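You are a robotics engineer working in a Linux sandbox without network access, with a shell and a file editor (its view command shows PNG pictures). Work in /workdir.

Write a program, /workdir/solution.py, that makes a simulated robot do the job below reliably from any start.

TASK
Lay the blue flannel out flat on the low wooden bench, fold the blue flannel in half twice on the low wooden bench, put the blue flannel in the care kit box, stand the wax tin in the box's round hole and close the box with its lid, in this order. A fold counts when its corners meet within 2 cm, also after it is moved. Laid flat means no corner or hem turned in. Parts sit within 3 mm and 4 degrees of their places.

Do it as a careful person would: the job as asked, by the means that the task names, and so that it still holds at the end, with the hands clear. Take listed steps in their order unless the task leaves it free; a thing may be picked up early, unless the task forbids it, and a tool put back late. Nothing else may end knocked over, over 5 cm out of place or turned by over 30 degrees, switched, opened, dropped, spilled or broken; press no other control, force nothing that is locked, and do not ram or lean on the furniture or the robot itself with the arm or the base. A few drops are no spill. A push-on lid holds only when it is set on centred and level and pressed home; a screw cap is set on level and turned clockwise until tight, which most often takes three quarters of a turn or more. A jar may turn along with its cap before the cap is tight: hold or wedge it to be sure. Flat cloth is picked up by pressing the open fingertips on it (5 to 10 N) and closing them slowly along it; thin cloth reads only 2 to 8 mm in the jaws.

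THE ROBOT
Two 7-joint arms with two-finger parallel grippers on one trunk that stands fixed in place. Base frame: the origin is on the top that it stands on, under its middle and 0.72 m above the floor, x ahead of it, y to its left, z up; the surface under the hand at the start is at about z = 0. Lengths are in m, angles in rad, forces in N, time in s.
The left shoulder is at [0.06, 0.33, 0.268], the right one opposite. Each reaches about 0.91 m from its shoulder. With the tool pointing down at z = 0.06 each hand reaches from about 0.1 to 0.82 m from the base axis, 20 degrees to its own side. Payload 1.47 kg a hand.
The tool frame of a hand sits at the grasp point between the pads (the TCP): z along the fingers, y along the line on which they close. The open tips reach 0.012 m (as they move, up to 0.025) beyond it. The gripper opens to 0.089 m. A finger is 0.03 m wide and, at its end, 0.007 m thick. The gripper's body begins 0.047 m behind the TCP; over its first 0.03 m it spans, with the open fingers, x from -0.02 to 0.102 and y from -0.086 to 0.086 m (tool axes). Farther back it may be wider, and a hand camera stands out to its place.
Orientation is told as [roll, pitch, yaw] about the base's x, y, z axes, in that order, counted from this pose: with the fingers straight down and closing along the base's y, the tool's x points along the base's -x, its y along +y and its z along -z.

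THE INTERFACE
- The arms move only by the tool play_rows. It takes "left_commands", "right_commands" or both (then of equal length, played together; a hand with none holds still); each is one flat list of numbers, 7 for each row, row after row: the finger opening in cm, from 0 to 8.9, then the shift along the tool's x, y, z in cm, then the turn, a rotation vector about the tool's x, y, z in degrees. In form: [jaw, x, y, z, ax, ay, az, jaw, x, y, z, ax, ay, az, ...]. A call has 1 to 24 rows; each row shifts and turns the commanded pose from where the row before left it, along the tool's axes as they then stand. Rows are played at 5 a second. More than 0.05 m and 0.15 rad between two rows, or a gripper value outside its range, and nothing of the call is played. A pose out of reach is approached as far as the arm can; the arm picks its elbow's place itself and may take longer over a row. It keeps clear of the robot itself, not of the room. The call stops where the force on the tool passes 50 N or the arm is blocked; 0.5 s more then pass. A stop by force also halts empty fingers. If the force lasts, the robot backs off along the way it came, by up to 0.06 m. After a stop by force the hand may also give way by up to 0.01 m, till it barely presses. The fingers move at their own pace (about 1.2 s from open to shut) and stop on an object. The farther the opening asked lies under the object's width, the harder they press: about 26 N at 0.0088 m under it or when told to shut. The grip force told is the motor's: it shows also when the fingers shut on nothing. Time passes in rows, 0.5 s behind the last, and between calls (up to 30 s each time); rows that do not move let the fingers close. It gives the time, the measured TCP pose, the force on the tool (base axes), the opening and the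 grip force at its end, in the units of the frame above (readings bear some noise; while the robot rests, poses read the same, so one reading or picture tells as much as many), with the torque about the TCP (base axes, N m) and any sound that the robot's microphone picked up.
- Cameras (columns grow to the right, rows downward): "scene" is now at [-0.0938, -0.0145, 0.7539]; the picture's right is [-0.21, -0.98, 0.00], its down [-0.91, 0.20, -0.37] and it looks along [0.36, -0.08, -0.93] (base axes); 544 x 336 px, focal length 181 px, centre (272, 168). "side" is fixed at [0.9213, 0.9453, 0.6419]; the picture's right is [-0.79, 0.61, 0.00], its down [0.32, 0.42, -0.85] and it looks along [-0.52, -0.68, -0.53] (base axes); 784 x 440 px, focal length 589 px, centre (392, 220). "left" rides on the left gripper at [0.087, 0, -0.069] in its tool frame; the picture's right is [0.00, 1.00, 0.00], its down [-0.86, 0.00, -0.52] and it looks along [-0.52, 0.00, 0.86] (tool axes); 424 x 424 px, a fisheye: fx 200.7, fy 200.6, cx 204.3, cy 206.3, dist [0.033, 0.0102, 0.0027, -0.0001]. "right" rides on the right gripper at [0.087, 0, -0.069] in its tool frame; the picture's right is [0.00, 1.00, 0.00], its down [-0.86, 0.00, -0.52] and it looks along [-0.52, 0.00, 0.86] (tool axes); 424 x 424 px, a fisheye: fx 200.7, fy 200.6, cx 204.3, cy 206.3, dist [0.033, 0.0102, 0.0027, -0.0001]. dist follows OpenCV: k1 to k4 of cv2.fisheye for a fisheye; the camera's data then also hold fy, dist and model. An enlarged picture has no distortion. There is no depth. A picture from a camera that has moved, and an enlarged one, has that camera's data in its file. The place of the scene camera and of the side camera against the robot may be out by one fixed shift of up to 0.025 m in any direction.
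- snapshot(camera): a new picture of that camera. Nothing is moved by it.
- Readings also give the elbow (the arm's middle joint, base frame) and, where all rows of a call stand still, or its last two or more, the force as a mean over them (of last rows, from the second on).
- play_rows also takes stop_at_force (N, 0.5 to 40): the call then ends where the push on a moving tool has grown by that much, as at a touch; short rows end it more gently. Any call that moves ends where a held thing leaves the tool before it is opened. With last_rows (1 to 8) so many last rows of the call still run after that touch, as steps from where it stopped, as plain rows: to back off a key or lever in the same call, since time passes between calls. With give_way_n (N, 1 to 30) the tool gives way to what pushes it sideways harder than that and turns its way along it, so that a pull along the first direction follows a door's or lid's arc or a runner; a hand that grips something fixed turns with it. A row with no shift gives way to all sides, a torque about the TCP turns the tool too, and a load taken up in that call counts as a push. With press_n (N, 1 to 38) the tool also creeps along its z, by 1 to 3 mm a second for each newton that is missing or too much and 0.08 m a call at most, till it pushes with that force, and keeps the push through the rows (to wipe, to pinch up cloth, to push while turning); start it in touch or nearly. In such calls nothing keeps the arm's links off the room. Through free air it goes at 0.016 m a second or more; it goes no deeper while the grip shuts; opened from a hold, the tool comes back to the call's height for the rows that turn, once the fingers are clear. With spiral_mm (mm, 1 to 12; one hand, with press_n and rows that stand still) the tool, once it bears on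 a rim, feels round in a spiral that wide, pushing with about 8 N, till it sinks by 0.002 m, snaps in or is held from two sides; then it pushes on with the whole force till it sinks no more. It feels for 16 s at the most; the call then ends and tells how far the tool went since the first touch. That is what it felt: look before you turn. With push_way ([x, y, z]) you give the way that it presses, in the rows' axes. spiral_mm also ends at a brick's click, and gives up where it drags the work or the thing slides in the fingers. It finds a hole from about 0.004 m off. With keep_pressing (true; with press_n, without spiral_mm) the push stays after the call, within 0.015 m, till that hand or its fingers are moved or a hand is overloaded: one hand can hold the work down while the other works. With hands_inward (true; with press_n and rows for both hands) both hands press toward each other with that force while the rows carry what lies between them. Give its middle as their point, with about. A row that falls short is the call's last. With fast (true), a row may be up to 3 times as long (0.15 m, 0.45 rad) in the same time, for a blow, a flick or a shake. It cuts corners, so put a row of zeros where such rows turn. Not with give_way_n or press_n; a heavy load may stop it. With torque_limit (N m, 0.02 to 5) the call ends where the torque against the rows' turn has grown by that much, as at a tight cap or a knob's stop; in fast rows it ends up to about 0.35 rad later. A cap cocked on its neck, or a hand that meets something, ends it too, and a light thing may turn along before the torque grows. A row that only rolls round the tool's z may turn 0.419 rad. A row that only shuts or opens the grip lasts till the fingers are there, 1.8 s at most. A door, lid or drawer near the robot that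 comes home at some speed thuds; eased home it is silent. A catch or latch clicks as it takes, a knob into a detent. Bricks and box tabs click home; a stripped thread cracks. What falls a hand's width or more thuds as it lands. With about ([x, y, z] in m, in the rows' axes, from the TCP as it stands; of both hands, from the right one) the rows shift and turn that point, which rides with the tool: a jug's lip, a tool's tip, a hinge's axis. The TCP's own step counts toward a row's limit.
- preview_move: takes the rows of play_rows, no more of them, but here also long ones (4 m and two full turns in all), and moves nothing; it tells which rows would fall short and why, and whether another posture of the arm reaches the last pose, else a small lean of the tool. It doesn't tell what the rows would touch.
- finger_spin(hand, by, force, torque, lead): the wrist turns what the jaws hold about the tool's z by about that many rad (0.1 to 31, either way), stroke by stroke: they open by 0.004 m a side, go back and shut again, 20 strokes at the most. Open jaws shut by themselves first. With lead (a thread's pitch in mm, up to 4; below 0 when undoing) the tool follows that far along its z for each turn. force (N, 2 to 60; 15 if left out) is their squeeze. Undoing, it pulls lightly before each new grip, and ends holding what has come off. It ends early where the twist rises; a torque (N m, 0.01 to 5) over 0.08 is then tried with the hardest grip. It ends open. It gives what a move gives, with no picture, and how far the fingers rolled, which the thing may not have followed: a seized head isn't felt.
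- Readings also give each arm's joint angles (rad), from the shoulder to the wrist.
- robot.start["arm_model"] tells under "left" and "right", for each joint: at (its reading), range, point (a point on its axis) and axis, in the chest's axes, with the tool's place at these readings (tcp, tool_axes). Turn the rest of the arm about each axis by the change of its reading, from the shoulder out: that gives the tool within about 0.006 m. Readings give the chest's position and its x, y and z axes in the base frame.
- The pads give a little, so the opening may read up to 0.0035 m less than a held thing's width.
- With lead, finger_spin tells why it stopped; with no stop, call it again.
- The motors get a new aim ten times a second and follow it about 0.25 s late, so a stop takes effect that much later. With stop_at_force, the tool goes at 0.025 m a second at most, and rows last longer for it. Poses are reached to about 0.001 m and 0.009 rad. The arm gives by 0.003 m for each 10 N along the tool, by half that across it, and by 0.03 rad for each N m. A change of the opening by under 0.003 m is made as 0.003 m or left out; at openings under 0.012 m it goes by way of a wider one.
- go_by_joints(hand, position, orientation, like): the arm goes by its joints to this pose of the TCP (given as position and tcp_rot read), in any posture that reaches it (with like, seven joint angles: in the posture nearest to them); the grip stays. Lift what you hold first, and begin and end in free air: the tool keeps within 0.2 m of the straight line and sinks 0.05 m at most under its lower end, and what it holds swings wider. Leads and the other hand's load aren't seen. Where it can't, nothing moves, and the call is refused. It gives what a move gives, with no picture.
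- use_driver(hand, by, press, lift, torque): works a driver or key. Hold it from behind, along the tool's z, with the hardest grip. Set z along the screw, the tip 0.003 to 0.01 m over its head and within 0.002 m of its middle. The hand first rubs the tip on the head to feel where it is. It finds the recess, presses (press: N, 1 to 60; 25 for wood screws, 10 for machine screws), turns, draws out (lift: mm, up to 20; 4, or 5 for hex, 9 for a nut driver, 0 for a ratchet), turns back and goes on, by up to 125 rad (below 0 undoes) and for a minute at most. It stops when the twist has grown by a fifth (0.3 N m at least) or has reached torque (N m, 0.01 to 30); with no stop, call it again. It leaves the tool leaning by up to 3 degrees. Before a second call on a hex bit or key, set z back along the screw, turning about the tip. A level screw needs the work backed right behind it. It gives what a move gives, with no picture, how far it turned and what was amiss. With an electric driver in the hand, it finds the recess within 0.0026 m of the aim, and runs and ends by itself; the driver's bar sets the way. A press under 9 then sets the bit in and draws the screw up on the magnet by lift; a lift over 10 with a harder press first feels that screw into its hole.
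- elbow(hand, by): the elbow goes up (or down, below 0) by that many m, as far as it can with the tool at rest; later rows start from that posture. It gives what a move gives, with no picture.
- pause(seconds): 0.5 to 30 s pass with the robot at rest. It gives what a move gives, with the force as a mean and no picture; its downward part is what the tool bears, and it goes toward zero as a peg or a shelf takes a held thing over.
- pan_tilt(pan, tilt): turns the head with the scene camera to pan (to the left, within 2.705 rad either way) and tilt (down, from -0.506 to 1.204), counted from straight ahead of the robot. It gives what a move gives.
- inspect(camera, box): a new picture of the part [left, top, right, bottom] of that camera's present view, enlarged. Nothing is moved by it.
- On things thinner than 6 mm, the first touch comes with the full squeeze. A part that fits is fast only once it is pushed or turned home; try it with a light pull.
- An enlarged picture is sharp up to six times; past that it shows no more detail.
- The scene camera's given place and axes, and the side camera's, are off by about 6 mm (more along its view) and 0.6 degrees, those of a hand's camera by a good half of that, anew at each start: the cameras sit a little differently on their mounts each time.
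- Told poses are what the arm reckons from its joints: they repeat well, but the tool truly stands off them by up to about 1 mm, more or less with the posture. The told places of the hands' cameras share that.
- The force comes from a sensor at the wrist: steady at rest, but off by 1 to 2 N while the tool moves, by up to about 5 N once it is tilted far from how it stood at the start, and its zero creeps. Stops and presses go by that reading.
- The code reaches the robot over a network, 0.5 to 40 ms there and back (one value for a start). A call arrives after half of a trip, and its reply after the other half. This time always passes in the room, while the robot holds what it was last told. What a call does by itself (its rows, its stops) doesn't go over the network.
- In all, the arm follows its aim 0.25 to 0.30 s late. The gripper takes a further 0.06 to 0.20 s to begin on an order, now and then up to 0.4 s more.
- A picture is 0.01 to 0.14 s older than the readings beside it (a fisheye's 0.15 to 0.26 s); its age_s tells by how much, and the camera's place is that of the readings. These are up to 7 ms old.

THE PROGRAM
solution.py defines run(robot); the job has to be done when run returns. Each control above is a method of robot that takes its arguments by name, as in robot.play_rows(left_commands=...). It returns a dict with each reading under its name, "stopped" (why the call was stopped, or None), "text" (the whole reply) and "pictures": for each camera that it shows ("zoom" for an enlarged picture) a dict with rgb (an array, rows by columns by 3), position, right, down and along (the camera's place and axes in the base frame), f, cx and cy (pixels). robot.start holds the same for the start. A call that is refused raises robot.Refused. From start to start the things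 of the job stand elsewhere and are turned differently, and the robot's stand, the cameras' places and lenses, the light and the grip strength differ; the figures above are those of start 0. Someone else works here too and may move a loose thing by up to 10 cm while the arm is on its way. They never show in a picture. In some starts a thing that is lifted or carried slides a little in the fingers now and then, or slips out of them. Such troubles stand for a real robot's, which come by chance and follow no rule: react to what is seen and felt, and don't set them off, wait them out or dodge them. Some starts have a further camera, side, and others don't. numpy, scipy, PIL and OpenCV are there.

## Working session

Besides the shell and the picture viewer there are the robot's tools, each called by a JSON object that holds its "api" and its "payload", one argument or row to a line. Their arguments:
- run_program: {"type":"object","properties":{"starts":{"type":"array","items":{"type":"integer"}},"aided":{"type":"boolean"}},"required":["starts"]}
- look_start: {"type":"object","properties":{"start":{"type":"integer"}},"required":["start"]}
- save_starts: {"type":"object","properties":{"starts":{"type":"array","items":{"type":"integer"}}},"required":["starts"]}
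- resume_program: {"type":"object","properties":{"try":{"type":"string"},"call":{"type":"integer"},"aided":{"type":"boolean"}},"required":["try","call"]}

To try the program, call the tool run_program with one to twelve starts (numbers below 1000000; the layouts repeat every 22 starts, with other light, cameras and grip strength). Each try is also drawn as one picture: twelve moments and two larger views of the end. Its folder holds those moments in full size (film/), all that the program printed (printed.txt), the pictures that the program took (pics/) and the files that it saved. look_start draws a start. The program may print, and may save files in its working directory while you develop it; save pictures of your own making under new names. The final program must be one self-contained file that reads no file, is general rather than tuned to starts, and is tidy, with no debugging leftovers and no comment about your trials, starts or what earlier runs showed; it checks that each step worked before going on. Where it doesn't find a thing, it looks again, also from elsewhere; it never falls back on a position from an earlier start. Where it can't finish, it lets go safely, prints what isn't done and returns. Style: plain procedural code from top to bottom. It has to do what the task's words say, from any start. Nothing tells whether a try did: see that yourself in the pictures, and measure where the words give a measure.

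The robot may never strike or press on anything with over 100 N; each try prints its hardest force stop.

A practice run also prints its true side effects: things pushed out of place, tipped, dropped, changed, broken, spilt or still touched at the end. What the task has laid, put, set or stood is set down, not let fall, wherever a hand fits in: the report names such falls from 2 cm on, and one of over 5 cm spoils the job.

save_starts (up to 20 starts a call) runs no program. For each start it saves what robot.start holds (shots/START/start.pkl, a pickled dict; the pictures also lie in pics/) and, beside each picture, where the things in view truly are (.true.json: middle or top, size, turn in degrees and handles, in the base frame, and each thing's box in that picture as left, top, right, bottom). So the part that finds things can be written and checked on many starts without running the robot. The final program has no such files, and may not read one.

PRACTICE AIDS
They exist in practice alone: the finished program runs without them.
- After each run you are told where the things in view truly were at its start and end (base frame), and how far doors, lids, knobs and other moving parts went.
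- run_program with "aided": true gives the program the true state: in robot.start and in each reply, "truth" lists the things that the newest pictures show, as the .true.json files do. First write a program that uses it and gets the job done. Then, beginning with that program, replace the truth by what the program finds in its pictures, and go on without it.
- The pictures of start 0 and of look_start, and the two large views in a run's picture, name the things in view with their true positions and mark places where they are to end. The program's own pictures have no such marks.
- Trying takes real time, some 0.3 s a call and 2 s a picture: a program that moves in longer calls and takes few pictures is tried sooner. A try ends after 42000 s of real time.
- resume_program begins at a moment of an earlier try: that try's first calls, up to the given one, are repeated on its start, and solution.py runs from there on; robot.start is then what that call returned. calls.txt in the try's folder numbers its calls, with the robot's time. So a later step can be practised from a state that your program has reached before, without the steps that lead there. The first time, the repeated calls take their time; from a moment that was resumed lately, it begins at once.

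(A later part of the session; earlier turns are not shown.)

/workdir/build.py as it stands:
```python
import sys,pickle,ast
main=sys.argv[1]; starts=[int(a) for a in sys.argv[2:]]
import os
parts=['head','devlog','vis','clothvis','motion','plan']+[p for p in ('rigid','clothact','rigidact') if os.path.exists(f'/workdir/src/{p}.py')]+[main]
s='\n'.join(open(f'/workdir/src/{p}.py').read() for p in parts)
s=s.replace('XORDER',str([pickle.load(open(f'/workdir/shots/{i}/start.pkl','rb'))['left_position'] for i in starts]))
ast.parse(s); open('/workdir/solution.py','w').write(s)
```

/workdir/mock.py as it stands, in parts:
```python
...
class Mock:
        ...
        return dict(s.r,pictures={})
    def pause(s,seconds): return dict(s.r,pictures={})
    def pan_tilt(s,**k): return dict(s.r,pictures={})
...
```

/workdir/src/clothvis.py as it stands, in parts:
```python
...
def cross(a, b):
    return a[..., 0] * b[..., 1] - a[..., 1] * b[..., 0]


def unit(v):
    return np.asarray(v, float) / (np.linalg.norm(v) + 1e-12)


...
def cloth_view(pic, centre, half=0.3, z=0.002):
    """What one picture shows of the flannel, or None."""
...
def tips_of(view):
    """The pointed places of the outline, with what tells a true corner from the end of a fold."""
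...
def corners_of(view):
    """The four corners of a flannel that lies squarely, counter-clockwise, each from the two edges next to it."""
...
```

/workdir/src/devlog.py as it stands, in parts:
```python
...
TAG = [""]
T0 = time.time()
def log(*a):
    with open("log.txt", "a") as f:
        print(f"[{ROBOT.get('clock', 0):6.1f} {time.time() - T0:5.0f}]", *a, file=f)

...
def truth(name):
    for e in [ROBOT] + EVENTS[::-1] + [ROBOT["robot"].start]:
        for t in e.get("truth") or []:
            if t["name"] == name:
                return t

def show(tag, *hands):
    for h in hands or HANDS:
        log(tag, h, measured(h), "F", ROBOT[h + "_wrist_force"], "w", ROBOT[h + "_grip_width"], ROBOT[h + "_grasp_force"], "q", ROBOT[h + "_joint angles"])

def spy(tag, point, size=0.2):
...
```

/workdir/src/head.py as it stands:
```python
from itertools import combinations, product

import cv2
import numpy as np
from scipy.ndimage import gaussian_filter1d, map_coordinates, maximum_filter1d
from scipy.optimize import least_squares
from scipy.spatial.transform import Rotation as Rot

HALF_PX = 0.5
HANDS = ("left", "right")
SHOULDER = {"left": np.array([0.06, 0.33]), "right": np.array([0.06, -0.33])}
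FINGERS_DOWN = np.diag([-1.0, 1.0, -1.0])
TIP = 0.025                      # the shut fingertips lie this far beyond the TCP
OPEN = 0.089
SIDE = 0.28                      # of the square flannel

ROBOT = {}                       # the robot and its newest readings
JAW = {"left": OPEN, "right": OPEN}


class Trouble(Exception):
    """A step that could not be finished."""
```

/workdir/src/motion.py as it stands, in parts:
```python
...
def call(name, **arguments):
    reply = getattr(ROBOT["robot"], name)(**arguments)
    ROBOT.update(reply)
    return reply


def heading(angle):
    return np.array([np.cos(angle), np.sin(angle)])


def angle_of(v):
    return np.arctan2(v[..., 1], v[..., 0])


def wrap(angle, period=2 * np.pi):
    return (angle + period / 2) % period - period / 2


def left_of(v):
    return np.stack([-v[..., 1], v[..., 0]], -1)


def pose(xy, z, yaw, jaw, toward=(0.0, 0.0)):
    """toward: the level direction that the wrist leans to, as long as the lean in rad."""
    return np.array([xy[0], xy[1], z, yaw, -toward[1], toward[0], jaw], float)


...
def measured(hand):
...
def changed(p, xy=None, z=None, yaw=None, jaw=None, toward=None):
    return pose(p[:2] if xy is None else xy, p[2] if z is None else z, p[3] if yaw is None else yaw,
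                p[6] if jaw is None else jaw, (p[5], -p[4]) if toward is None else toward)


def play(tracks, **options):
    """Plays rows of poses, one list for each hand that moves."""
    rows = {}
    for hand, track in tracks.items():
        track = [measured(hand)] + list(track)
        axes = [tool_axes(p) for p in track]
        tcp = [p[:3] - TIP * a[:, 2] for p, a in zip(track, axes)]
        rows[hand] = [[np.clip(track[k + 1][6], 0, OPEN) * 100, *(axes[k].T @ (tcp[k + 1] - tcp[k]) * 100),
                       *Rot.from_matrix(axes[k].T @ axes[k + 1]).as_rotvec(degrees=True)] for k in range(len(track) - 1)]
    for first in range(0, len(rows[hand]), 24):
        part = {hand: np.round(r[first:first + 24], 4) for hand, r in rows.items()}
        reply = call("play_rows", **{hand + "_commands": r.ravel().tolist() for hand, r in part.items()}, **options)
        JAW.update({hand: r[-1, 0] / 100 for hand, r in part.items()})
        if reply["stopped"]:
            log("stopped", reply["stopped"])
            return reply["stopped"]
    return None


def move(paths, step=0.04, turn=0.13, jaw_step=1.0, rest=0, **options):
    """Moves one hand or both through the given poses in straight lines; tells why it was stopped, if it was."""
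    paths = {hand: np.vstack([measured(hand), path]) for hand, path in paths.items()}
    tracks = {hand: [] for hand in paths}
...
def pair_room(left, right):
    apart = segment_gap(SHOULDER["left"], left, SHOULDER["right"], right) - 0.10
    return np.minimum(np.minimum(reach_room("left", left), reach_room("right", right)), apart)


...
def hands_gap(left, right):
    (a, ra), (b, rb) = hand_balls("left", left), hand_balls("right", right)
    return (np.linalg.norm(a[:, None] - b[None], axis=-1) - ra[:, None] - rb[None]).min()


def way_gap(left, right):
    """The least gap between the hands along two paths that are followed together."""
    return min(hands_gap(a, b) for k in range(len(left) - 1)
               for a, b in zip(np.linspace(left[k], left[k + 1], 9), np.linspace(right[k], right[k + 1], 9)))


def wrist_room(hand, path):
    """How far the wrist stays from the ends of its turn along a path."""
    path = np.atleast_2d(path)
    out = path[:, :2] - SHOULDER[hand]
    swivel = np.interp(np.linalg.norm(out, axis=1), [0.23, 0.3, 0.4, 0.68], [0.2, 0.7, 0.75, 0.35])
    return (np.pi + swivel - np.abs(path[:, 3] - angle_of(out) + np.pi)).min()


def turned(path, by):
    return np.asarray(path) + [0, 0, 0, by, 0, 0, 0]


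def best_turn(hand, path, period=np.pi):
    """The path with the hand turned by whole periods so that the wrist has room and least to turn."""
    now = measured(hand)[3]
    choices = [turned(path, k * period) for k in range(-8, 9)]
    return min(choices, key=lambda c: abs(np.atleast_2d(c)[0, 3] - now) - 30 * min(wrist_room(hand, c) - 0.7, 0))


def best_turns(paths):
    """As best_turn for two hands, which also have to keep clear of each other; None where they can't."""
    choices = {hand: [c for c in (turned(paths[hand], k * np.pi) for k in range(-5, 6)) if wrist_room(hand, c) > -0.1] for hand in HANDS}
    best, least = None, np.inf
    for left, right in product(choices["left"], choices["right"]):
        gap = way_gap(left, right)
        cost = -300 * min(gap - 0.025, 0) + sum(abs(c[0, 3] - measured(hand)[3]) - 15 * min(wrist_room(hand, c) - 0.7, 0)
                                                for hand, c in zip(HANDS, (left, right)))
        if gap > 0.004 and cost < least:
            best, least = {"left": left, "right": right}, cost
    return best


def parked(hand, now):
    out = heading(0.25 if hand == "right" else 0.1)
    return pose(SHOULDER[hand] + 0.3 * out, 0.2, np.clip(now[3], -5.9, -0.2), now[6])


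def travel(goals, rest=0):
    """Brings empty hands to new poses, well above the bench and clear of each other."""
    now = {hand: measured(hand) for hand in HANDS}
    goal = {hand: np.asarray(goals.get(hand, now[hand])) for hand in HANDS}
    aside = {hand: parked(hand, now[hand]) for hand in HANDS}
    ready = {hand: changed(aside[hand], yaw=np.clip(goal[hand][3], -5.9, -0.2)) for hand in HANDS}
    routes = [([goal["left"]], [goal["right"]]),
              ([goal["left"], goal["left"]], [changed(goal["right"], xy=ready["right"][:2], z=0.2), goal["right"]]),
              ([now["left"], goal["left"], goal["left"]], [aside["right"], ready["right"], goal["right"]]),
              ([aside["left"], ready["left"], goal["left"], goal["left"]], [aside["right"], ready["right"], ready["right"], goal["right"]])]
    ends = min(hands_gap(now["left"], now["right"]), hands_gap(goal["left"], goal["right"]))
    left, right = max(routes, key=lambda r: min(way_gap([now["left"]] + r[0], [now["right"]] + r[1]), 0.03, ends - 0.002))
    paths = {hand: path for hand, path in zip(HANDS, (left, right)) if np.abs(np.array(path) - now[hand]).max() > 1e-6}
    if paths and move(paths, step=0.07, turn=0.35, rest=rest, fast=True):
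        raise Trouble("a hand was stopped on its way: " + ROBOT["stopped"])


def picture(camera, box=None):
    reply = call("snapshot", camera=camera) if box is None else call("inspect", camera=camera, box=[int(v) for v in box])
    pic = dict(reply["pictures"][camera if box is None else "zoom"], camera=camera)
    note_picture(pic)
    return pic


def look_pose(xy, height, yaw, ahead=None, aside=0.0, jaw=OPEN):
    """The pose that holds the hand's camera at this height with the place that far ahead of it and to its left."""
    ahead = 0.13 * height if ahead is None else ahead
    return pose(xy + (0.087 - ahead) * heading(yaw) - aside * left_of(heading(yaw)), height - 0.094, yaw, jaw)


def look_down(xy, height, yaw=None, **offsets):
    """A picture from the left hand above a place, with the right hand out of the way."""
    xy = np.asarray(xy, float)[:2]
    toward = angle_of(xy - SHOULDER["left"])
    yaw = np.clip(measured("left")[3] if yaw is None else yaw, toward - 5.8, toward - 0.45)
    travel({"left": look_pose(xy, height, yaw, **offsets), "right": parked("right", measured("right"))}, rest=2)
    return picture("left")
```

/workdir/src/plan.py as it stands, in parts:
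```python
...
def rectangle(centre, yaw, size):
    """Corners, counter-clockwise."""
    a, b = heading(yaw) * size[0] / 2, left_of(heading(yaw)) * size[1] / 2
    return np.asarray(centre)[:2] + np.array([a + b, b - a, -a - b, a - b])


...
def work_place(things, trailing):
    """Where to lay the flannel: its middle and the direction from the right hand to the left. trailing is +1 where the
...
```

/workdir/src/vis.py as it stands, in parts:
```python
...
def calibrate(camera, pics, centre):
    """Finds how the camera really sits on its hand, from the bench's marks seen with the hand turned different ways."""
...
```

```bash
cd /workdir
python3 - <<'E'
import re
s=open('src/head.py').read().replace("SIDE = 0.28  ","SIDE = 0.295 ")
open('src/head.py','w').write(s)
s=open('src/motion.py').read()
a=s.index('def wrist_room'); b=s.index('def turned')
s=s[:a]+'''def wrist_room(hand, path):
    """How far the wrist stays from the ends of its turn along a path."""
    path = np.atleast_2d(path)
    return (3.05 - np.abs(path[:, 3] - angle_of(path[:, :2] - SHOULDER[hand]) + np.pi)).min()


def leaned(hand, p):
    """The pose with the wrist leaned toward the shoulder as far as the reach asks."""
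    out = p[:2] - SHOULDER[hand]
    short = np.linalg.norm(out) - (0.056 + np.sqrt(0.649**2 - (p[2] + 0.004) ** 2))
    return p if short <= 0 else changed(p, toward=-unit(out) * min(short / 0.24, 0.6))


'''+s[b:]
s=s.replace("- 15 * min(wrist_room(hand, c) - 0.7, 0)","- 20 * min(wrist_room(hand, c) - 0.4, 0)")
s=s.replace("- 30 * min(wrist_room(hand, c) - 0.7, 0))","- 30 * min(wrist_room(hand, c) - 0.4, 0))")
s=s.replace("if wrist_room(hand, c) > -0.1]","if wrist_room(hand, c) > 0]")
s=s.replace('''            return reply["stopped"]
    return None
''','''            return reply["stopped"]
    for hand, track in tracks.items():
        if np.linalg.norm((measured(hand) - track[-1])[:3]) > 0.012 and "press_n" not in options:
            log("fell short", hand, track[-1], reply["text"])
            return "the %s hand fell short" % hand
    return None
''')
a=s.index('def parked'); b=s.index('def picture')
s=s[:a]+'''def parked(hand, now):
    out = heading(0.1 if hand == "right" else 0.3)
    return pose(SHOULDER[hand] + 0.33 * out, 0.2, np.clip(now[3], -5.4, -0.5), now[6])


def travel(goals, rest=0):
    """Brings empty hands to new poses, well above the bench and clear of each other."""
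    now = {hand: measured(hand) for hand in HANDS}
    goal = {hand: np.asarray(goals.get(hand, now[hand])) for hand in HANDS}
    aside = {hand: parked(hand, now[hand]) for hand in HANDS}
    ready = {hand: parked(hand, goal[hand]) for hand in HANDS}
    routes = [([goal["left"]], [goal["right"]])]
    if len(goals) == 1:
        routes += [tuple([aside[hand], ready[hand], goal[hand]] if hand in goals else [now[hand]] * 3 for hand in HANDS)]
    else:
        routes += [([goal["left"], goal["left"]], [ready["right"], goal["right"]]),
                   ([now["left"], goal["left"], goal["left"]], [aside["right"], ready["right"], goal["right"]]),
                   ([aside["left"], ready["left"], goal["left"], goal["left"]], [aside["right"], ready["right"], ready["right"], goal["right"]])]
    ends = min(hands_gap(now["left"], now["right"]), hands_gap(goal["left"], goal["right"]))
    left, right = max(routes, key=lambda r: min(way_gap([now["left"]] + r[0], [now["right"]] + r[1]), 0.03, ends - 0.002))
    paths = {hand: path for hand, path in zip(HANDS, (left, right)) if np.abs(np.array(path) - now[hand]).max() > 1e-6}
    stopped = paths and move(paths, step=0.07, turn=0.35, rest=rest, fast=True)
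    if stopped:
        raise Trouble("a hand was stopped on its way: " + stopped)


def straighten(limit=0.6):
    """Brings the elbow of an arm that has drifted sideways back over the line from the shoulder to the hand."""
    for hand, sign in zip(HANDS, (-1, 1)):
        joints = ROBOT[hand + "_joint angles"]
        if abs(joints[2]) > limit:
            travel({h: parked(h, measured(h)) for h in HANDS})
            p = measured(hand)
            out = angle_of(p[:2] - SHOULDER[hand])
            like = [sign * out, -0.45, 0, 2.5, 0, 1.1, sign * (out - p[3] - np.pi)]
            call("go_by_joints", hand=hand, position=ROBOT[hand + "_position"], orientation=ROBOT[hand + "_tcp_rot"], like=like)
            log("straightened", hand, joints, like, ROBOT[hand + "_joint angles"], p, measured(hand))


'''+s[b:]
s=s.replace("toward - 5.8, toward - 0.45)","toward - 5.6, toward - 0.65)")
open('src/motion.py','w').write(s)
E
cat > src/clothact.py <<'E'

# ---------------------------------------------------------------- handling the flannel

def width(hand):
    return ROBOT[hand + "_grip_width"]


def pinch(grips, press=7, rows=4, pinned=None):
    """Presses the open fingertips on the cloth and shuts them along it; the hands stand above their places.
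    pinned: where the fingers are to meet, if not in the middle. Tells which hands hold nothing."""
    stopped = move({hand: [changed(g, z=0.025), g] for hand, g in grips.items()}, step=[0.03, 0.009])
    if stopped:
        raise Trouble("could not reach the flannel: " + stopped)
    tracks = {}
    for hand, g in grips.items():
        show("before pinch", hand)
        tracks[hand] = [g] * 3 + list(np.linspace(g, changed(g, xy=pinned, jaw=0), rows + 1)[1:])
    play(tracks, press_n=press)
    for _ in range(3):
        if min(ROBOT[hand + "_grasp_force"] for hand in grips) < 15:
            call("pause", seconds=0.6)
    for hand in grips:
        show("pinched", hand)
    return [hand for hand in grips if width(hand) < 0.0008]


def let_go(hands, opening=0.035, way=(0.0, 0.0), lift=0.1):
    """Opens the fingers and draws the hands up."""
    ends = {hand: changed(measured(hand), jaw=opening) for hand in hands}
    move(ends, rest=1)
    move({hand: [changed(p, xy=p[:2] + 0.5 * np.asarray(way), z=0.035), leaned(hand, changed(p, xy=p[:2] + way, z=lift, toward=(0, 0)))]
          for hand, p in ends.items()}, step=[0.015, 0.04])


def take_corner(hand, tip, yaw, tries, again):
    for k, (opening, inset) in enumerate(tries):
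        if k or again:
            tip = again_tip(hand, tip)
        grip = pose(tip["point"] + inset * tip["inward"], 0.007, yaw + wrap(angle_of(tip["inward"]) - yaw, np.pi), opening)
        travel({hand: changed(grip, z=0.1)})
        if not pinch({hand: grip}, rows=V["rows"]):
            STAT.append("%s%d:%.1f" % (hand[0], k, width(hand) * 1000))
            return
        let_go([hand], opening)
    raise Trouble("the %s hand caught no corner" % hand)


def spread_plan(tips, first, things):
    left, right = (tips[hand]["point"] for hand in HANDS)
    across = unit(left - right)
    trailing = 1 if cross(across, tips["body"] - (left + right) / 2) > 0 else -1
    centre, along = work_place(things, trailing)
    back = trailing * left_of(along)
    line = centre - back * (SIDE / 2 - 0.012)
    start = line + back * (SIDE - 0.012 + 0.04)
    paths = {}
    for hand, sign in zip(HANDS, (1, -1)):
        tip = tips[hand]
        point, yaw = tip["point"] + 0.015 * tip["inward"], angle_of(tip["inward"])
        end_yaw = yaw + wrap(angle_of(-sign * across) - yaw) + wrap(angle_of(along) - angle_of(across)) - sign * trailing * V["splay"]
        pull = max(V["pull"] - np.linalg.norm(left - right), 0) * sign * across * (hand == first)
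        near = -sign * across * max(np.linalg.norm(left - right) - 0.25, 0) / 2
        taking = [pose(point, 0.007, yaw, 0.03), pose(point + pull, 0.06, yaw, 0), pose(point + pull, 0.06, yaw, 0)] if hand == first else \
                 [pose(point, 0.6, yaw, 0.04), pose(point, 0.1, yaw, 0.04), pose(point, 0.007, yaw, 0.04)]
        paths[hand] = taking + [pose(point + pull + near - 0.01 * sign * across, 0.12, yaw, 0), pose(start + sign * along * 0.105, SIDE + 0.015, end_yaw, 0),
                                pose(start + sign * along * 0.125, SIDE + 0.015, end_yaw, 0), pose(line + sign * along * 0.125, 0.01, end_yaw, 0)]
    return best_turns(paths), centre, along, back, start, line


def spread(tips, first, plan):
    """Takes the flannel by two corners, pulls its edge straight and lays it out."""
    paths, centre, along, back, start, line = plan
    second = HANDS[first == "left"]
    log("gap", way_gap(paths["left"], paths["right"]), [wrist_room(h, paths[h]) for h in HANDS])
    travel({first: changed(paths[first][0], z=0.1), second: parked(second, paths[second][1])})
    take_corner(first, tips[first], paths[first][0][3], V["first"], False)
    move({first: [changed(measured(first), z=0.03), paths[first][1]]}, step=0.02)
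    take_corner(second, tips[second], paths[second][1][3], V["second"], True)
    spy("heap pinch", np.r_[(measured("left")[:2] + measured("right")[:2]) / 2, 0.03], 0.2)
    ends = {hand: measured(hand) for hand in HANDS}
    mid = (ends["left"][:2] + ends["right"][:2]) / 2
    apart = np.linalg.norm(ends["left"][:2] - ends["right"][:2])
    stopped = move({hand: [changed(p, xy=mid + (p[:2] - mid) * min(apart - 0.02, 0.21) / apart, z=0.12), leaned(hand, paths[hand][4])] for hand, p in ends.items()}, step=[0.025, 0.04])
    if stopped:
        raise Trouble(stopped)
    show("up")
    pulls = []
    rest = (np.array(ROBOT["right_wrist_force"]) - ROBOT["left_wrist_force"])[:2] @ along / 2
    for half in np.arange(0.114, 0.15, 0.004):
        stopped = move({hand: leaned(hand, changed(paths[hand][4], xy=start + sign * along * half)) for hand, sign in zip(HANDS, (1, -1))})
        pulls.append((np.array(ROBOT["right_wrist_force"]) - ROBOT["left_wrist_force"])[:2] @ along / 2)
        if stopped:
            raise Trouble(stopped)
        if pulls[-1] > 0.7:
            break
    log("span", 2 * half, rest, np.round(pulls, 2))
    STAT.append("span%.0f" % (2000 * half))
    half -= 0.002 * (pulls[-1] > 1.5)
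    spy("taut", np.r_[start, 0.2], 0.32)
    for hand, sign in zip(HANDS, (1, -1)):
        top, side = paths[hand][4], sign * along * half
        paths[hand] = [leaned(hand, changed(top, xy=start + side, z=SIDE - 0.005)), changed(top, xy=line + back * 0.04 + side, z=0.02),
                       changed(top, xy=line + side, z=0.006)]
    stopped = move(paths, step=0.03)
    if stopped:
        raise Trouble(stopped)
    show("laid")
    spy("laid", np.r_[centre, 0.03], 0.25)
    if V["unpinch"]:
        play({hand: [measured(hand)] * 3 + list(np.linspace(measured(hand), changed(measured(hand), jaw=0.04), 4)[1:]) for hand in HANDS}, press_n=V["unpinch"])
    let_go(HANDS, 0.04, -0.01 * back)
    spy("laid free", np.r_[centre, 0.03], 0.25)
    return centre


def smooth(corners, which, press, stroke):
    """Strokes two corners outward under the shut fingertips."""
    options = []
    for pair in (which, which[::-1]):
        paths = {}
        for hand, k in zip(HANDS, pair):
            out = unit(corners[k] - corners.mean(0))
            paths[hand] = [pose(corners[k] + s * out, 0.007, angle_of(out) + np.pi / 2, 0) for s in (-0.012, stroke - 0.012)]
        options.append((pair_room(corners[pair[0]], corners[pair[1]]), paths))
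    paths = best_turns(max(options, key=lambda o: o[0])[1])
    travel({hand: changed(path[0], z=0.08) for hand, path in paths.items()})
    move({hand: [changed(path[0], z=0.025), path[0]] for hand, path in paths.items()}, step=[0.03, 0.009])
    play({hand: [path[0]] * 4 + list(np.linspace(path[0], path[1], 6)[1:]) for hand, path in paths.items()}, press_n=press)
    show("smoothed")
    move({hand: changed(measured(hand), z=0.1) for hand in HANDS})


def laying(grip, hang, shift, way, lean, drag=0.04, floor=0.0):
    """From a pinch up till the cloth hangs, and down again along way, to end shifted from the pinch."""
    end = grip[:2] + shift
    top = end - way * (hang + drag)
    shut = changed(grip, jaw=0)
    return [changed(shut, z=0.03), changed(shut, xy=(grip[:2] + top) / 2, z=hang * 0.8), changed(shut, xy=top, z=hang + 0.008 + floor),
            changed(shut, xy=end - way * drag * 0.6, z=0.022 + floor, toward=lean * way), changed(shut, xy=end, z=0.009 + floor, toward=lean * way)]


def fold(points, way, opening, lean, shift, tag):
    """Pinches the flannel on the line of the fold, lifts it till both halves hang, and lays them down together."""
    hang = SIDE / 2 - opening / 2
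    paths = {}
    for hand, point in points.items():
        grip = pose(point, 0.007, angle_of(way) + np.pi / 2, opening)
        paths[hand] = [grip] + laying(grip, hang, shift * way, way, lean)
    paths = best_turns(paths) if len(paths) == 2 else {hand: best_turn(hand, path) for hand, path in paths.items()}
    travel({hand: changed(paths[hand][0], z=0.1) if hand in paths else parked(hand, measured(hand)) for hand in HANDS})
    empty = pinch({hand: path[0] for hand, path in paths.items()}, rows=V["rows"])
    STAT.append(tag + str([round(width(hand) * 1000, 1) for hand in paths]))
    if empty:
        raise Trouble("empty pinch")
    stopped = move({hand: path[1:4] for hand, path in paths.items()}, step=0.02, rest=2)
    show("hanging", *paths)
    spy(tag + " top", np.mean([path[3][:3] for path in paths.values()], 0) - [0, 0, 0.06], 0.2)
    stopped = stopped or move({hand: path[4:] for hand, path in paths.items()}, step=0.02)
    at = np.mean([path[-1][:3] for path in paths.values()], 0) - np.r_[0.07 * way, 0]
    spy(tag + " landed", at, 0.18)
    if stopped:
        raise Trouble(stopped)
    let_go(paths, 0.03, 0.015 * way)
    spy(tag + " free", at, 0.18)
    return at[:2]
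E
cat > src/e5.py <<'E'

V = {}
STAT = []
ORDER = XORDER

def survey(centre):
    pics = []
    y0 = angle_of(centre - SHOULDER["left"]) - 0.65
    TAG[0] = "survey"
    for k, (ahead, aside, height) in enumerate(((0.08, 0.07, 0.33), (0.05, -0.07, 0.28), (0.03, 0.07, 0.27), (0.09, -0.07, 0.33))):
        pics.append(look_down(centre, height, y0 - 0.9 * k, ahead=ahead, aside=aside))
    calibrate("left", pics, centre)
    return pics

def again_tip(hand, tip):
    TAG[0] = "again"
    yaw = measured(hand)[3]
    travel({hand: best_turn(hand, look_pose(tip["point"], 0.22, yaw, ahead=0.05, jaw=0.04), 2 * np.pi)}, rest=2)
    pic = picture(hand)
    c = np.array(truth("blue flannel")["own_corners"][tip["k"]])
    view = cloth_view(pic, c, 0.15)
    found = tips_of(view) if view else []
    near = min(found, key=lambda t: np.linalg.norm(t["point"] - c[:2])) if found else None
    log("again", hand, c, near)
    return dict(tip, point=c[:2], inward=near["inward"] if near and np.linalg.norm(near["point"] - c[:2]) < 0.015 else tip["inward"])

def true_tips(pic, things, used):
    t = truth("blue flannel")
    view = cloth_view(pic, t["centre"])
    found = tips_of(view)
    tips = []
    for k in range(4):
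        c = np.array(t["own_corners"][k])
        near = min(found, key=lambda tip: np.linalg.norm(tip["point"] - c[:2]))
        off = np.linalg.norm(near["point"] - c[:2])
        cost = off * 100 * (off > 0.006) + max(abs(near["angle"] - 88) - 10, 0) / 15 + near["creased"] * 10 + 0.3 * (k in used)
        tips.append({"k": k, "cost": cost, "point": c[:2], "inward": near["inward"] if off < 0.015 else unit(view["centre"] - c[:2])})
    log("costs", [round(t["cost"], 2) for t in tips])
    pairs = [(tips[k], tips[(k + d) % 4]) for k in range(4) for d in (1, -1)]
    pairs = [(2, 3)] if not used else [(a["k"], b["k"]) for a, b in sorted(pairs, key=lambda p: p[0]["cost"] + p[1]["cost"] - pair_room(p[0]["point"], p[1]["point"])) if pair_room(a["point"], b["point"]) > -0.03]
    for a, b in pairs:
        pair = {"left": tips[a], "right": tips[b], "body": view["centre"]}
        first = "left" if not used or tips[a]["cost"] < tips[b]["cost"] else "right"
        plan = spread_plan(pair, first, things)
        if plan[0]:
            STAT.append("pair%d%d" % (a, b))
            return pair, first, plan
    raise Trouble("no pair")

def look(centre, height, tag):
    straighten()
    TAG[0] = tag
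    pic = look_down(centre, height)
    view = cloth_view(pic, centre)
    c = corners_of(view)
    t = truth("blue flannel")
    oc = np.array(t["own_corners"])
    log(tag, "corners", c.round(4).tolist(), "sides", np.linalg.norm(c - np.roll(c, 1, 0), axis=1), "area", view["area"], view["whole"], "true", t["own_corners"], t["lies_open"], t["top_z"])
    d = np.sort(np.linalg.norm(oc[:, None] - oc[None], axis=-1)[np.triu_indices(4, 1)])
    STAT.append("%s%s o%.2f z%.0f\n" % (tag, (d * 1000).round().astype(int), t["lies_open"], t["top_z"] * 1000))
    return pic, view, c, d

def run(robot):
    ROBOT.update(robot.start, robot=robot)
    k = int(np.argmin(np.linalg.norm(np.array(ORDER) - robot.start["left_position"], axis=1)))
    V.update(pull=(0.24, 0.265)[k % 2], splay=0.78, rows=(4, 2)[k // 2 % 2], unpinch=(0, 3)[k // 6], first=[(0.03, 0.014), (0.04, 0.018), (0.05, 0.022)],
             second=[[(0.04, 0.016), (0.035, 0.02), (0.05, 0.018)][k % 3], (0.05, 0.024), (0.06, 0.03)], lean=(0, 0.4)[k // 3 % 2], two=k % 3 == 2,
             carry=["crease", "crease_in", "corner", "hem"][k % 4])
    log(k, V); print(k, V["pull"], V["rows"], V["unpinch"], V["second"][0], V["lean"], V["two"], V["carry"])
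    try:
        inside = np.array(truth("care kit box inside")["top"][:2])
        lid = truth("maple box lid")
        things = [rectangle(inside + [-.0248, .0248], np.pi / 4, (.212, .282)), rectangle(lid["centre"], np.radians(lid["yaw"]), (.212, .282)), rectangle(truth("red wax tin")["centre"], 0, (.052, .052))]
        straighten(0.2)
        pics = survey(np.array(truth("blue flannel")["centre"][:2]))
        pic, used = pics[2], []
        for attempt in range(3):
            tips, first, plan = true_tips(pic, things, used)
            used = [tips[h]["k"] for h in HANDS]
            try:
                centre = spread(tips, first, plan)
            except Trouble as e:
                STAT.append(str(e)[:60])
                move({h: changed(measured(h), z=0.08) for h in HANDS})
                let_go(HANDS, 0.05)
                spy("lost", np.r_[plan[1], 0.03], 0.25)
                centre = np.array(truth("blue flannel")["centre"][:2])
            pic, view, c, d = look(centre, 0.39, "flat")
            if d[0] > 0.25 and truth("blue flannel")["lies_open"] > 0.85:
                break
        else:
            raise Trouble("not flat")
        oc = np.array(truth("blue flannel")["own_corners"])[:, :2]
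        smooth(c, [np.linalg.norm(c - oc[j], axis=1).argmin() for j in used], (3, 5)[k % 2], 0.025)
        pic, view, c, d = look(centre, 0.39, "smooth")
        mids = (c + np.roll(c, -1, 0)) / 2
        j = max(range(4), key=lambda j: pair_room(mids[j], mids[j - 2]))
        along = unit(mids[j] - mids[j - 2])
        way = left_of(along)
        at = fold({"left": mids[j] - 0.012 * along, "right": mids[j - 2] + 0.012 * along}, way, 0.045, V["lean"], 0.05, "f1")
        pic, view, c, d = look(at, 0.37, "fold1")
        mids = (c + np.roll(c, -1, 0)) / 2
        j = max(range(4), key=lambda j: (mids[j] - mids[j - 2]) @ way)
        across = unit(mids[j] - mids[j - 2])
        way2 = -left_of(across)
        points = {"left": mids[j] - 0.008 * across, "right": mids[j - 2] + 0.008 * across} if V["two"] else {"left": c.mean(0)}
        at = fold(points, way2, 0.05, V["lean"], 0.05, "f2")
        pic, view, c, d = look(at, 0.25, "fold2")
        mids = (c + np.roll(c, -1, 0)) / 2
        mid = c.mean(0)
        final = heading(-np.pi / 4)
        if V["carry"] == "corner":
            free = np.array(truth("blue flannel")["own_corners"])[:, :2].mean(0)
            point = c[np.linalg.norm(c - free, axis=1).argmin()]
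            n, depth, held, final = unit(mid - point), 0.21, 0.028, heading(np.pi)
            grip = pose(point + n * held, 0.009, angle_of(n), 0.065)
        else:
            point = mids[((mids - mid) @ way2 * (-1 if V["carry"] == "hem" else 1)).argmax()]
            n, depth = unit(mid - point), 0.148
            outer = 0.004 if V["carry"] == "crease_in" else -0.006
            grip = pose(point + n * (outer + 0.025), 0.009, angle_of(n) + np.pi / 2, 0.05)
            held = outer + 0.05
        hang = depth - held
        end = inside + final * (depth / 2 - held) + heading(3 * np.pi / 4) * 0.005
        options = []
        for extra in (-1, 0, 1):
            yaw = grip[3] + wrap(angle_of(-final) - angle_of(n)) + 2 * np.pi * extra
            lay = laying(changed(grip, xy=end, yaw=yaw), hang, 0 * final, final, 0, 0.03, 0.008)[2:]
            shut = changed(grip, jaw=0)
            path = [grip, changed(shut, z=0.03), changed(shut, xy=grip[:2] + n * hang * 0.6, z=hang), changed(shut, xy=grip[:2] + n * hang * 0.6, z=hang + 0.075),
                    changed(lay[0], z=hang + 0.075)] + lay
            path = best_turn("left", [leaned("left", p) for p in path])
            options.append((min(wrist_room("left", path), 0.3) * 30 - abs(yaw - grip[3]), extra, path))
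        path = max(options)[2]
        log("carry path", path, wrist_room("left", path))
        travel({"left": changed(path[0], z=0.1)})
        pinch({"left": path[0]}, rows=V["rows"])
        STAT.append("carry %.1f" % (width("left") * 1000))
        move({"left": path[1:4]}, step=0.02)
        show("hanging", "left")
        spy("hanging", path[3][:3] - [0, 0, 0.07], 0.2)
        move({"left": path[4:6]}, step=0.03, turn=0.12, rest=2)
        show("over box", "left")
        spy("over box", path[5][:3] - [0, 0, 0.06], 0.22)
        move({"left": path[6:]}, step=0.02)
        show("in box", "left")
        spy("in box", np.r_[inside, 0.03], 0.18)
        let_go(["left"], 0.03, 0.0 * final, 0.12)
        spy("in box free", np.r_[inside, 0.03], 0.18)
        look(inside - [0.03, 0], 0.27, "boxed")
    except Trouble as e:
        STAT.append(str(e)[:100])
    except Exception:
        log(traceback.format_exc()); STAT.append(traceback.format_exc()[-120:])
    print(*STAT, "real", round(time.time() - T0))
E
python3 - <<'E'
s=open('/workdir/mock.py').read()
s=s.replace("    def pause(","    def go_by_joints(s,**k): return dict(s.r,pictures={})\n    def pause(")
open('/workdir/mock.py','w').write(s)
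E
python3 build.py e5 0 1 2 3 4 5 7 8 10 11 12 13; python3 mock.py 0 2 11; grep -E "gap|work" /tmp/mock/log.txt
```

```text
0 0.24 4 0 (0.04, 0.016) 0 False crease
pair23 l0:2.0 r0:2.0 span292 flat[ 60 109 125 145 192 195] o0.28 z56
 pair23 r0:2.0 l0:2.0 span292 flat[ 60 109 125 145 192 195] o0.28 z56
 pair23 r0:2.0 l0:2.0 span292 flat[ 60 109 125 145 192 195] o0.28 z56
 not flat real 3
0 clock 103.10000000000008
2 0.24 2 0 (0.05, 0.018) 0 True corner
pair23 l0:2.0 r0:2.0 span292 flat[ 89 100 122 161 179 180] o0.28 z64
 pair23 r0:2.0 l0:2.0 span292 flat[ 89 100 122 161 179 180] o0.28 z64
 pair23 r0:2.0 l0:2.0 span292 flat[ 89 100 122 161 179 180] o0.28 z64
 not flat real 3
2 clock 99.60000000000007
9 0.265 4 3 (0.04, 0.016) 0.4 False crease_in
pair23 l0:2.0 r0:2.0 span292 flat[ 78 107 125 159 196 201] o0.30 z55
 pair23 r0:2.0 l0:2.0 span292 flat[ 78 107 125 159 196 201] o0.30 z55
 pair23 r0:2.0 l0:2.0 span292 flat[ 78 107 125 159 196 201] o0.30 z55
 not flat real 4
11 clock 106.7000000000001
[   8.3     1] work place [0.33 0.17] 59.99999999999999 room 0.013366232970899769 arms 0.0012128881375300382
[   8.3     1] gap 0.0391356608983655 [np.float64(0.8988433475183024), np.float64(1.9401408708051884)]
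[  41.1     2] work place [0.33 0.17] 59.99999999999999 room 0.013366232970899769 arms 0.0012128881375300382
[  41.1     2] gap 0.0391356608983655 [np.float64(0.8988433475183024), np.float64(1.9401408708051884)]
[  73.9     3] work place [0.33 0.17] 59.99999999999999 room 0.013366232970899769 arms 0.0012128881375300382
[  73.9     3] gap 0.0391356608983655 [np.float64(0.8988433475183024), np.float64(1.9401408708051884)]
```

```bash
cd /workdir && cat > /tmp/t12.py <<'E'
import os,sys,numpy as np
sys.path.insert(0,'/workdir')
from mock import Mock
os.chdir('/tmp/mock')
for i in (0,1,2,3,4,5,7,8,10,11,12,13):
    g={};exec(open('/workdir/solution.py').read(),g);m=Mock(i)
    out=[]
    g['log']=lambda *a: out.append(a) if a[0] in('gap','work place','carry path') else None
    g['spy']=lambda *a:None
    def look(centre,height,tag):
        wp=[o for o in out if o[0]=='work place'][-1]; yaw=np.radians(wp[2])
        size={'flat':(.295,.295),'smooth':(.295,.295),'fold1':(.295,.148)}.get(tag,(.148,.148))
        c=g['rectangle'](centre,yaw,size); g['look_down'](centre,height)
        t=g['truth']('blue flannel'); t['lies_open']=1
        if tag=='flat': t['own_corners']=np.c_[np.roll(c,2,0),[0]*4].tolist()
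        return None,None,c,[.29]
    g['look']=look
    g['print']=lambda *a: out.append(('p',)+a)
    g['run'](m)
    w=out[1] if out[0][0]=='p' else out[0]
    print(i,w[1],'%.0f room %.3f arms %.3f'%(w[2],w[4],w[6]),[np.round(o[1:2]+tuple(o[2]),2).tolist() for o in out if o[0]=='gap'],[round(o[2],2) for o in out if o[0]=='carry path'],out[-1][-3])
E
python3 /tmp/t12.py
```

```text
0 [0.33 0.13] 38 room 0.044 arms 0.030 [[0.01, 1.07, 1.53]] [np.float64(0.86)] carry 2.0
1 [0.38 0.17] 38 room 0.023 arms 0.010 [[0.06, 1.17, 1.61]] [np.float64(0.73)] carry 2.0
2 [0.36 0.13] 53 room 0.038 arms 0.022 [[0.02, 0.93, 1.87]] [] <string>", line 881, in run
  File "<string>", line 758, in fold
TypeError: argument of type 'NoneType' is not iterable

3 [0.38 0.19] 38 room 0.011 arms -0.003 [[0.05, 1.21, 0.64]] [np.float64(2.09)] carry 2.0
4 [0.34 0.16] 45 room 0.042 arms 0.027 [[0.06, 1.05, 0.24]] [np.float64(0.73)] carry 2.0
5 [0.34 0.14] 45 room 0.022 arms 0.039 [[0.04, 1.01, 1.68]] [] <string>", line 881, in run
  File "<string>", line 758, in fold
TypeError: argument of type 'NoneType' is not iterable

7 [0.34 0.14] 45 room 0.058 arms 0.039 [[0.02, 1.01, 1.68]] [np.float64(1.95)] carry 2.0
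8 [0.39 0.11] 53 room 0.036 arms 0.021 [[0.01, 0.92, 1.95]] [np.float64(2.09)] carry 2.0
10 [0.31 0.16] 45 room 0.029 arms 0.018 [[0.02, 1.02, 1.62]] [] <string>", line 881, in run
  File "<string>", line 758, in fold
TypeError: argument of type 'NoneType' is not iterable

11 [0.33 0.17] 60 room 0.013 arms 0.001 [[0.04, 0.9, 1.94]] [np.float64(0.73)] carry 2.0
12 [0.39 0.12] 53 room 0.029 arms 0.013 [[0.02, 0.94, 1.94]] [np.float64(2.07)] carry 2.0
13 [0.36 0.12] 38 room 0.066 arms 0.039 [[0.08, 1.08, 0.4]] [] <string>", line 881, in run
  File "<string>", line 758, in fold
TypeError: argument of type 'NoneType' is not iterable
```

```bash
cd /workdir && python3 - <<'E'
s=open('src/e5.py').read()
s=s.replace("two=k % 3 == 2","two=[(0, 0.05), (-0.02, 0.05), (0, 0.07)][k % 3]")
s=s.replace('''points = {"left": mids[j] - 0.008 * across, "right": mids[j - 2] + 0.008 * across} if V["two"] else {"left": c.mean(0)}
        at = fold(points, way2, 0.05,''','''points = {"left": c.mean(0) + V["two"][0] * across}
        at = fold(points, way2, V["two"][1],''')
open('src/e5.py','w').write(s)
E
python3 build.py e5 0 1 2 3 4 5 7 8 10 11 12 13; python3 /tmp/t12.py | cut -c1-120
```

```text
0 [0.33 0.13] 38 room 0.044 arms 0.030 [[0.01, 1.07, 1.53]] [np.float64(0.86)] carry 2.0
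1 [0.38 0.17] 38 room 0.023 arms 0.010 [[0.06, 1.17, 1.61]] [np.float64(0.73)] carry 2.0
2 [0.36 0.13] 53 room 0.038 arms 0.022 [[0.02, 0.93, 1.87]] [np.float64(2.09)] carry 2.0
3 [0.38 0.19] 38 room 0.011 arms -0.003 [[0.05, 1.21, 0.64]] [np.float64(2.09)] carry 2.0
4 [0.34 0.16] 45 room 0.042 arms 0.027 [[0.06, 1.05, 0.24]] [np.float64(0.73)] carry 2.0
5 [0.34 0.14] 45 room 0.022 arms 0.039 [[0.04, 1.01, 1.68]] [np.float64(0.8)] carry 2.0
7 [0.34 0.14] 45 room 0.058 arms 0.039 [[0.02, 1.01, 1.68]] [np.float64(1.95)] carry 2.0
8 [0.39 0.11] 53 room 0.036 arms 0.021 [[0.01, 0.92, 1.95]] [np.float64(2.09)] carry 2.0
10 [0.31 0.16] 45 room 0.029 arms 0.018 [[0.02, 1.02, 1.62]] [np.float64(0.86)] carry 2.0
11 [0.33 0.17] 60 room 0.013 arms 0.001 [[0.04, 0.9, 1.94]] [np.float64(0.73)] carry 2.0
12 [0.39 0.12] 53 room 0.029 arms 0.013 [[0.02, 0.94, 1.94]] [np.float64(2.08)] carry 2.0
13 [0.36 0.12] 38 room 0.066 arms 0.039 [[0.08, 1.08, 0.4]] [np.float64(2.09)] carry 2.0
```

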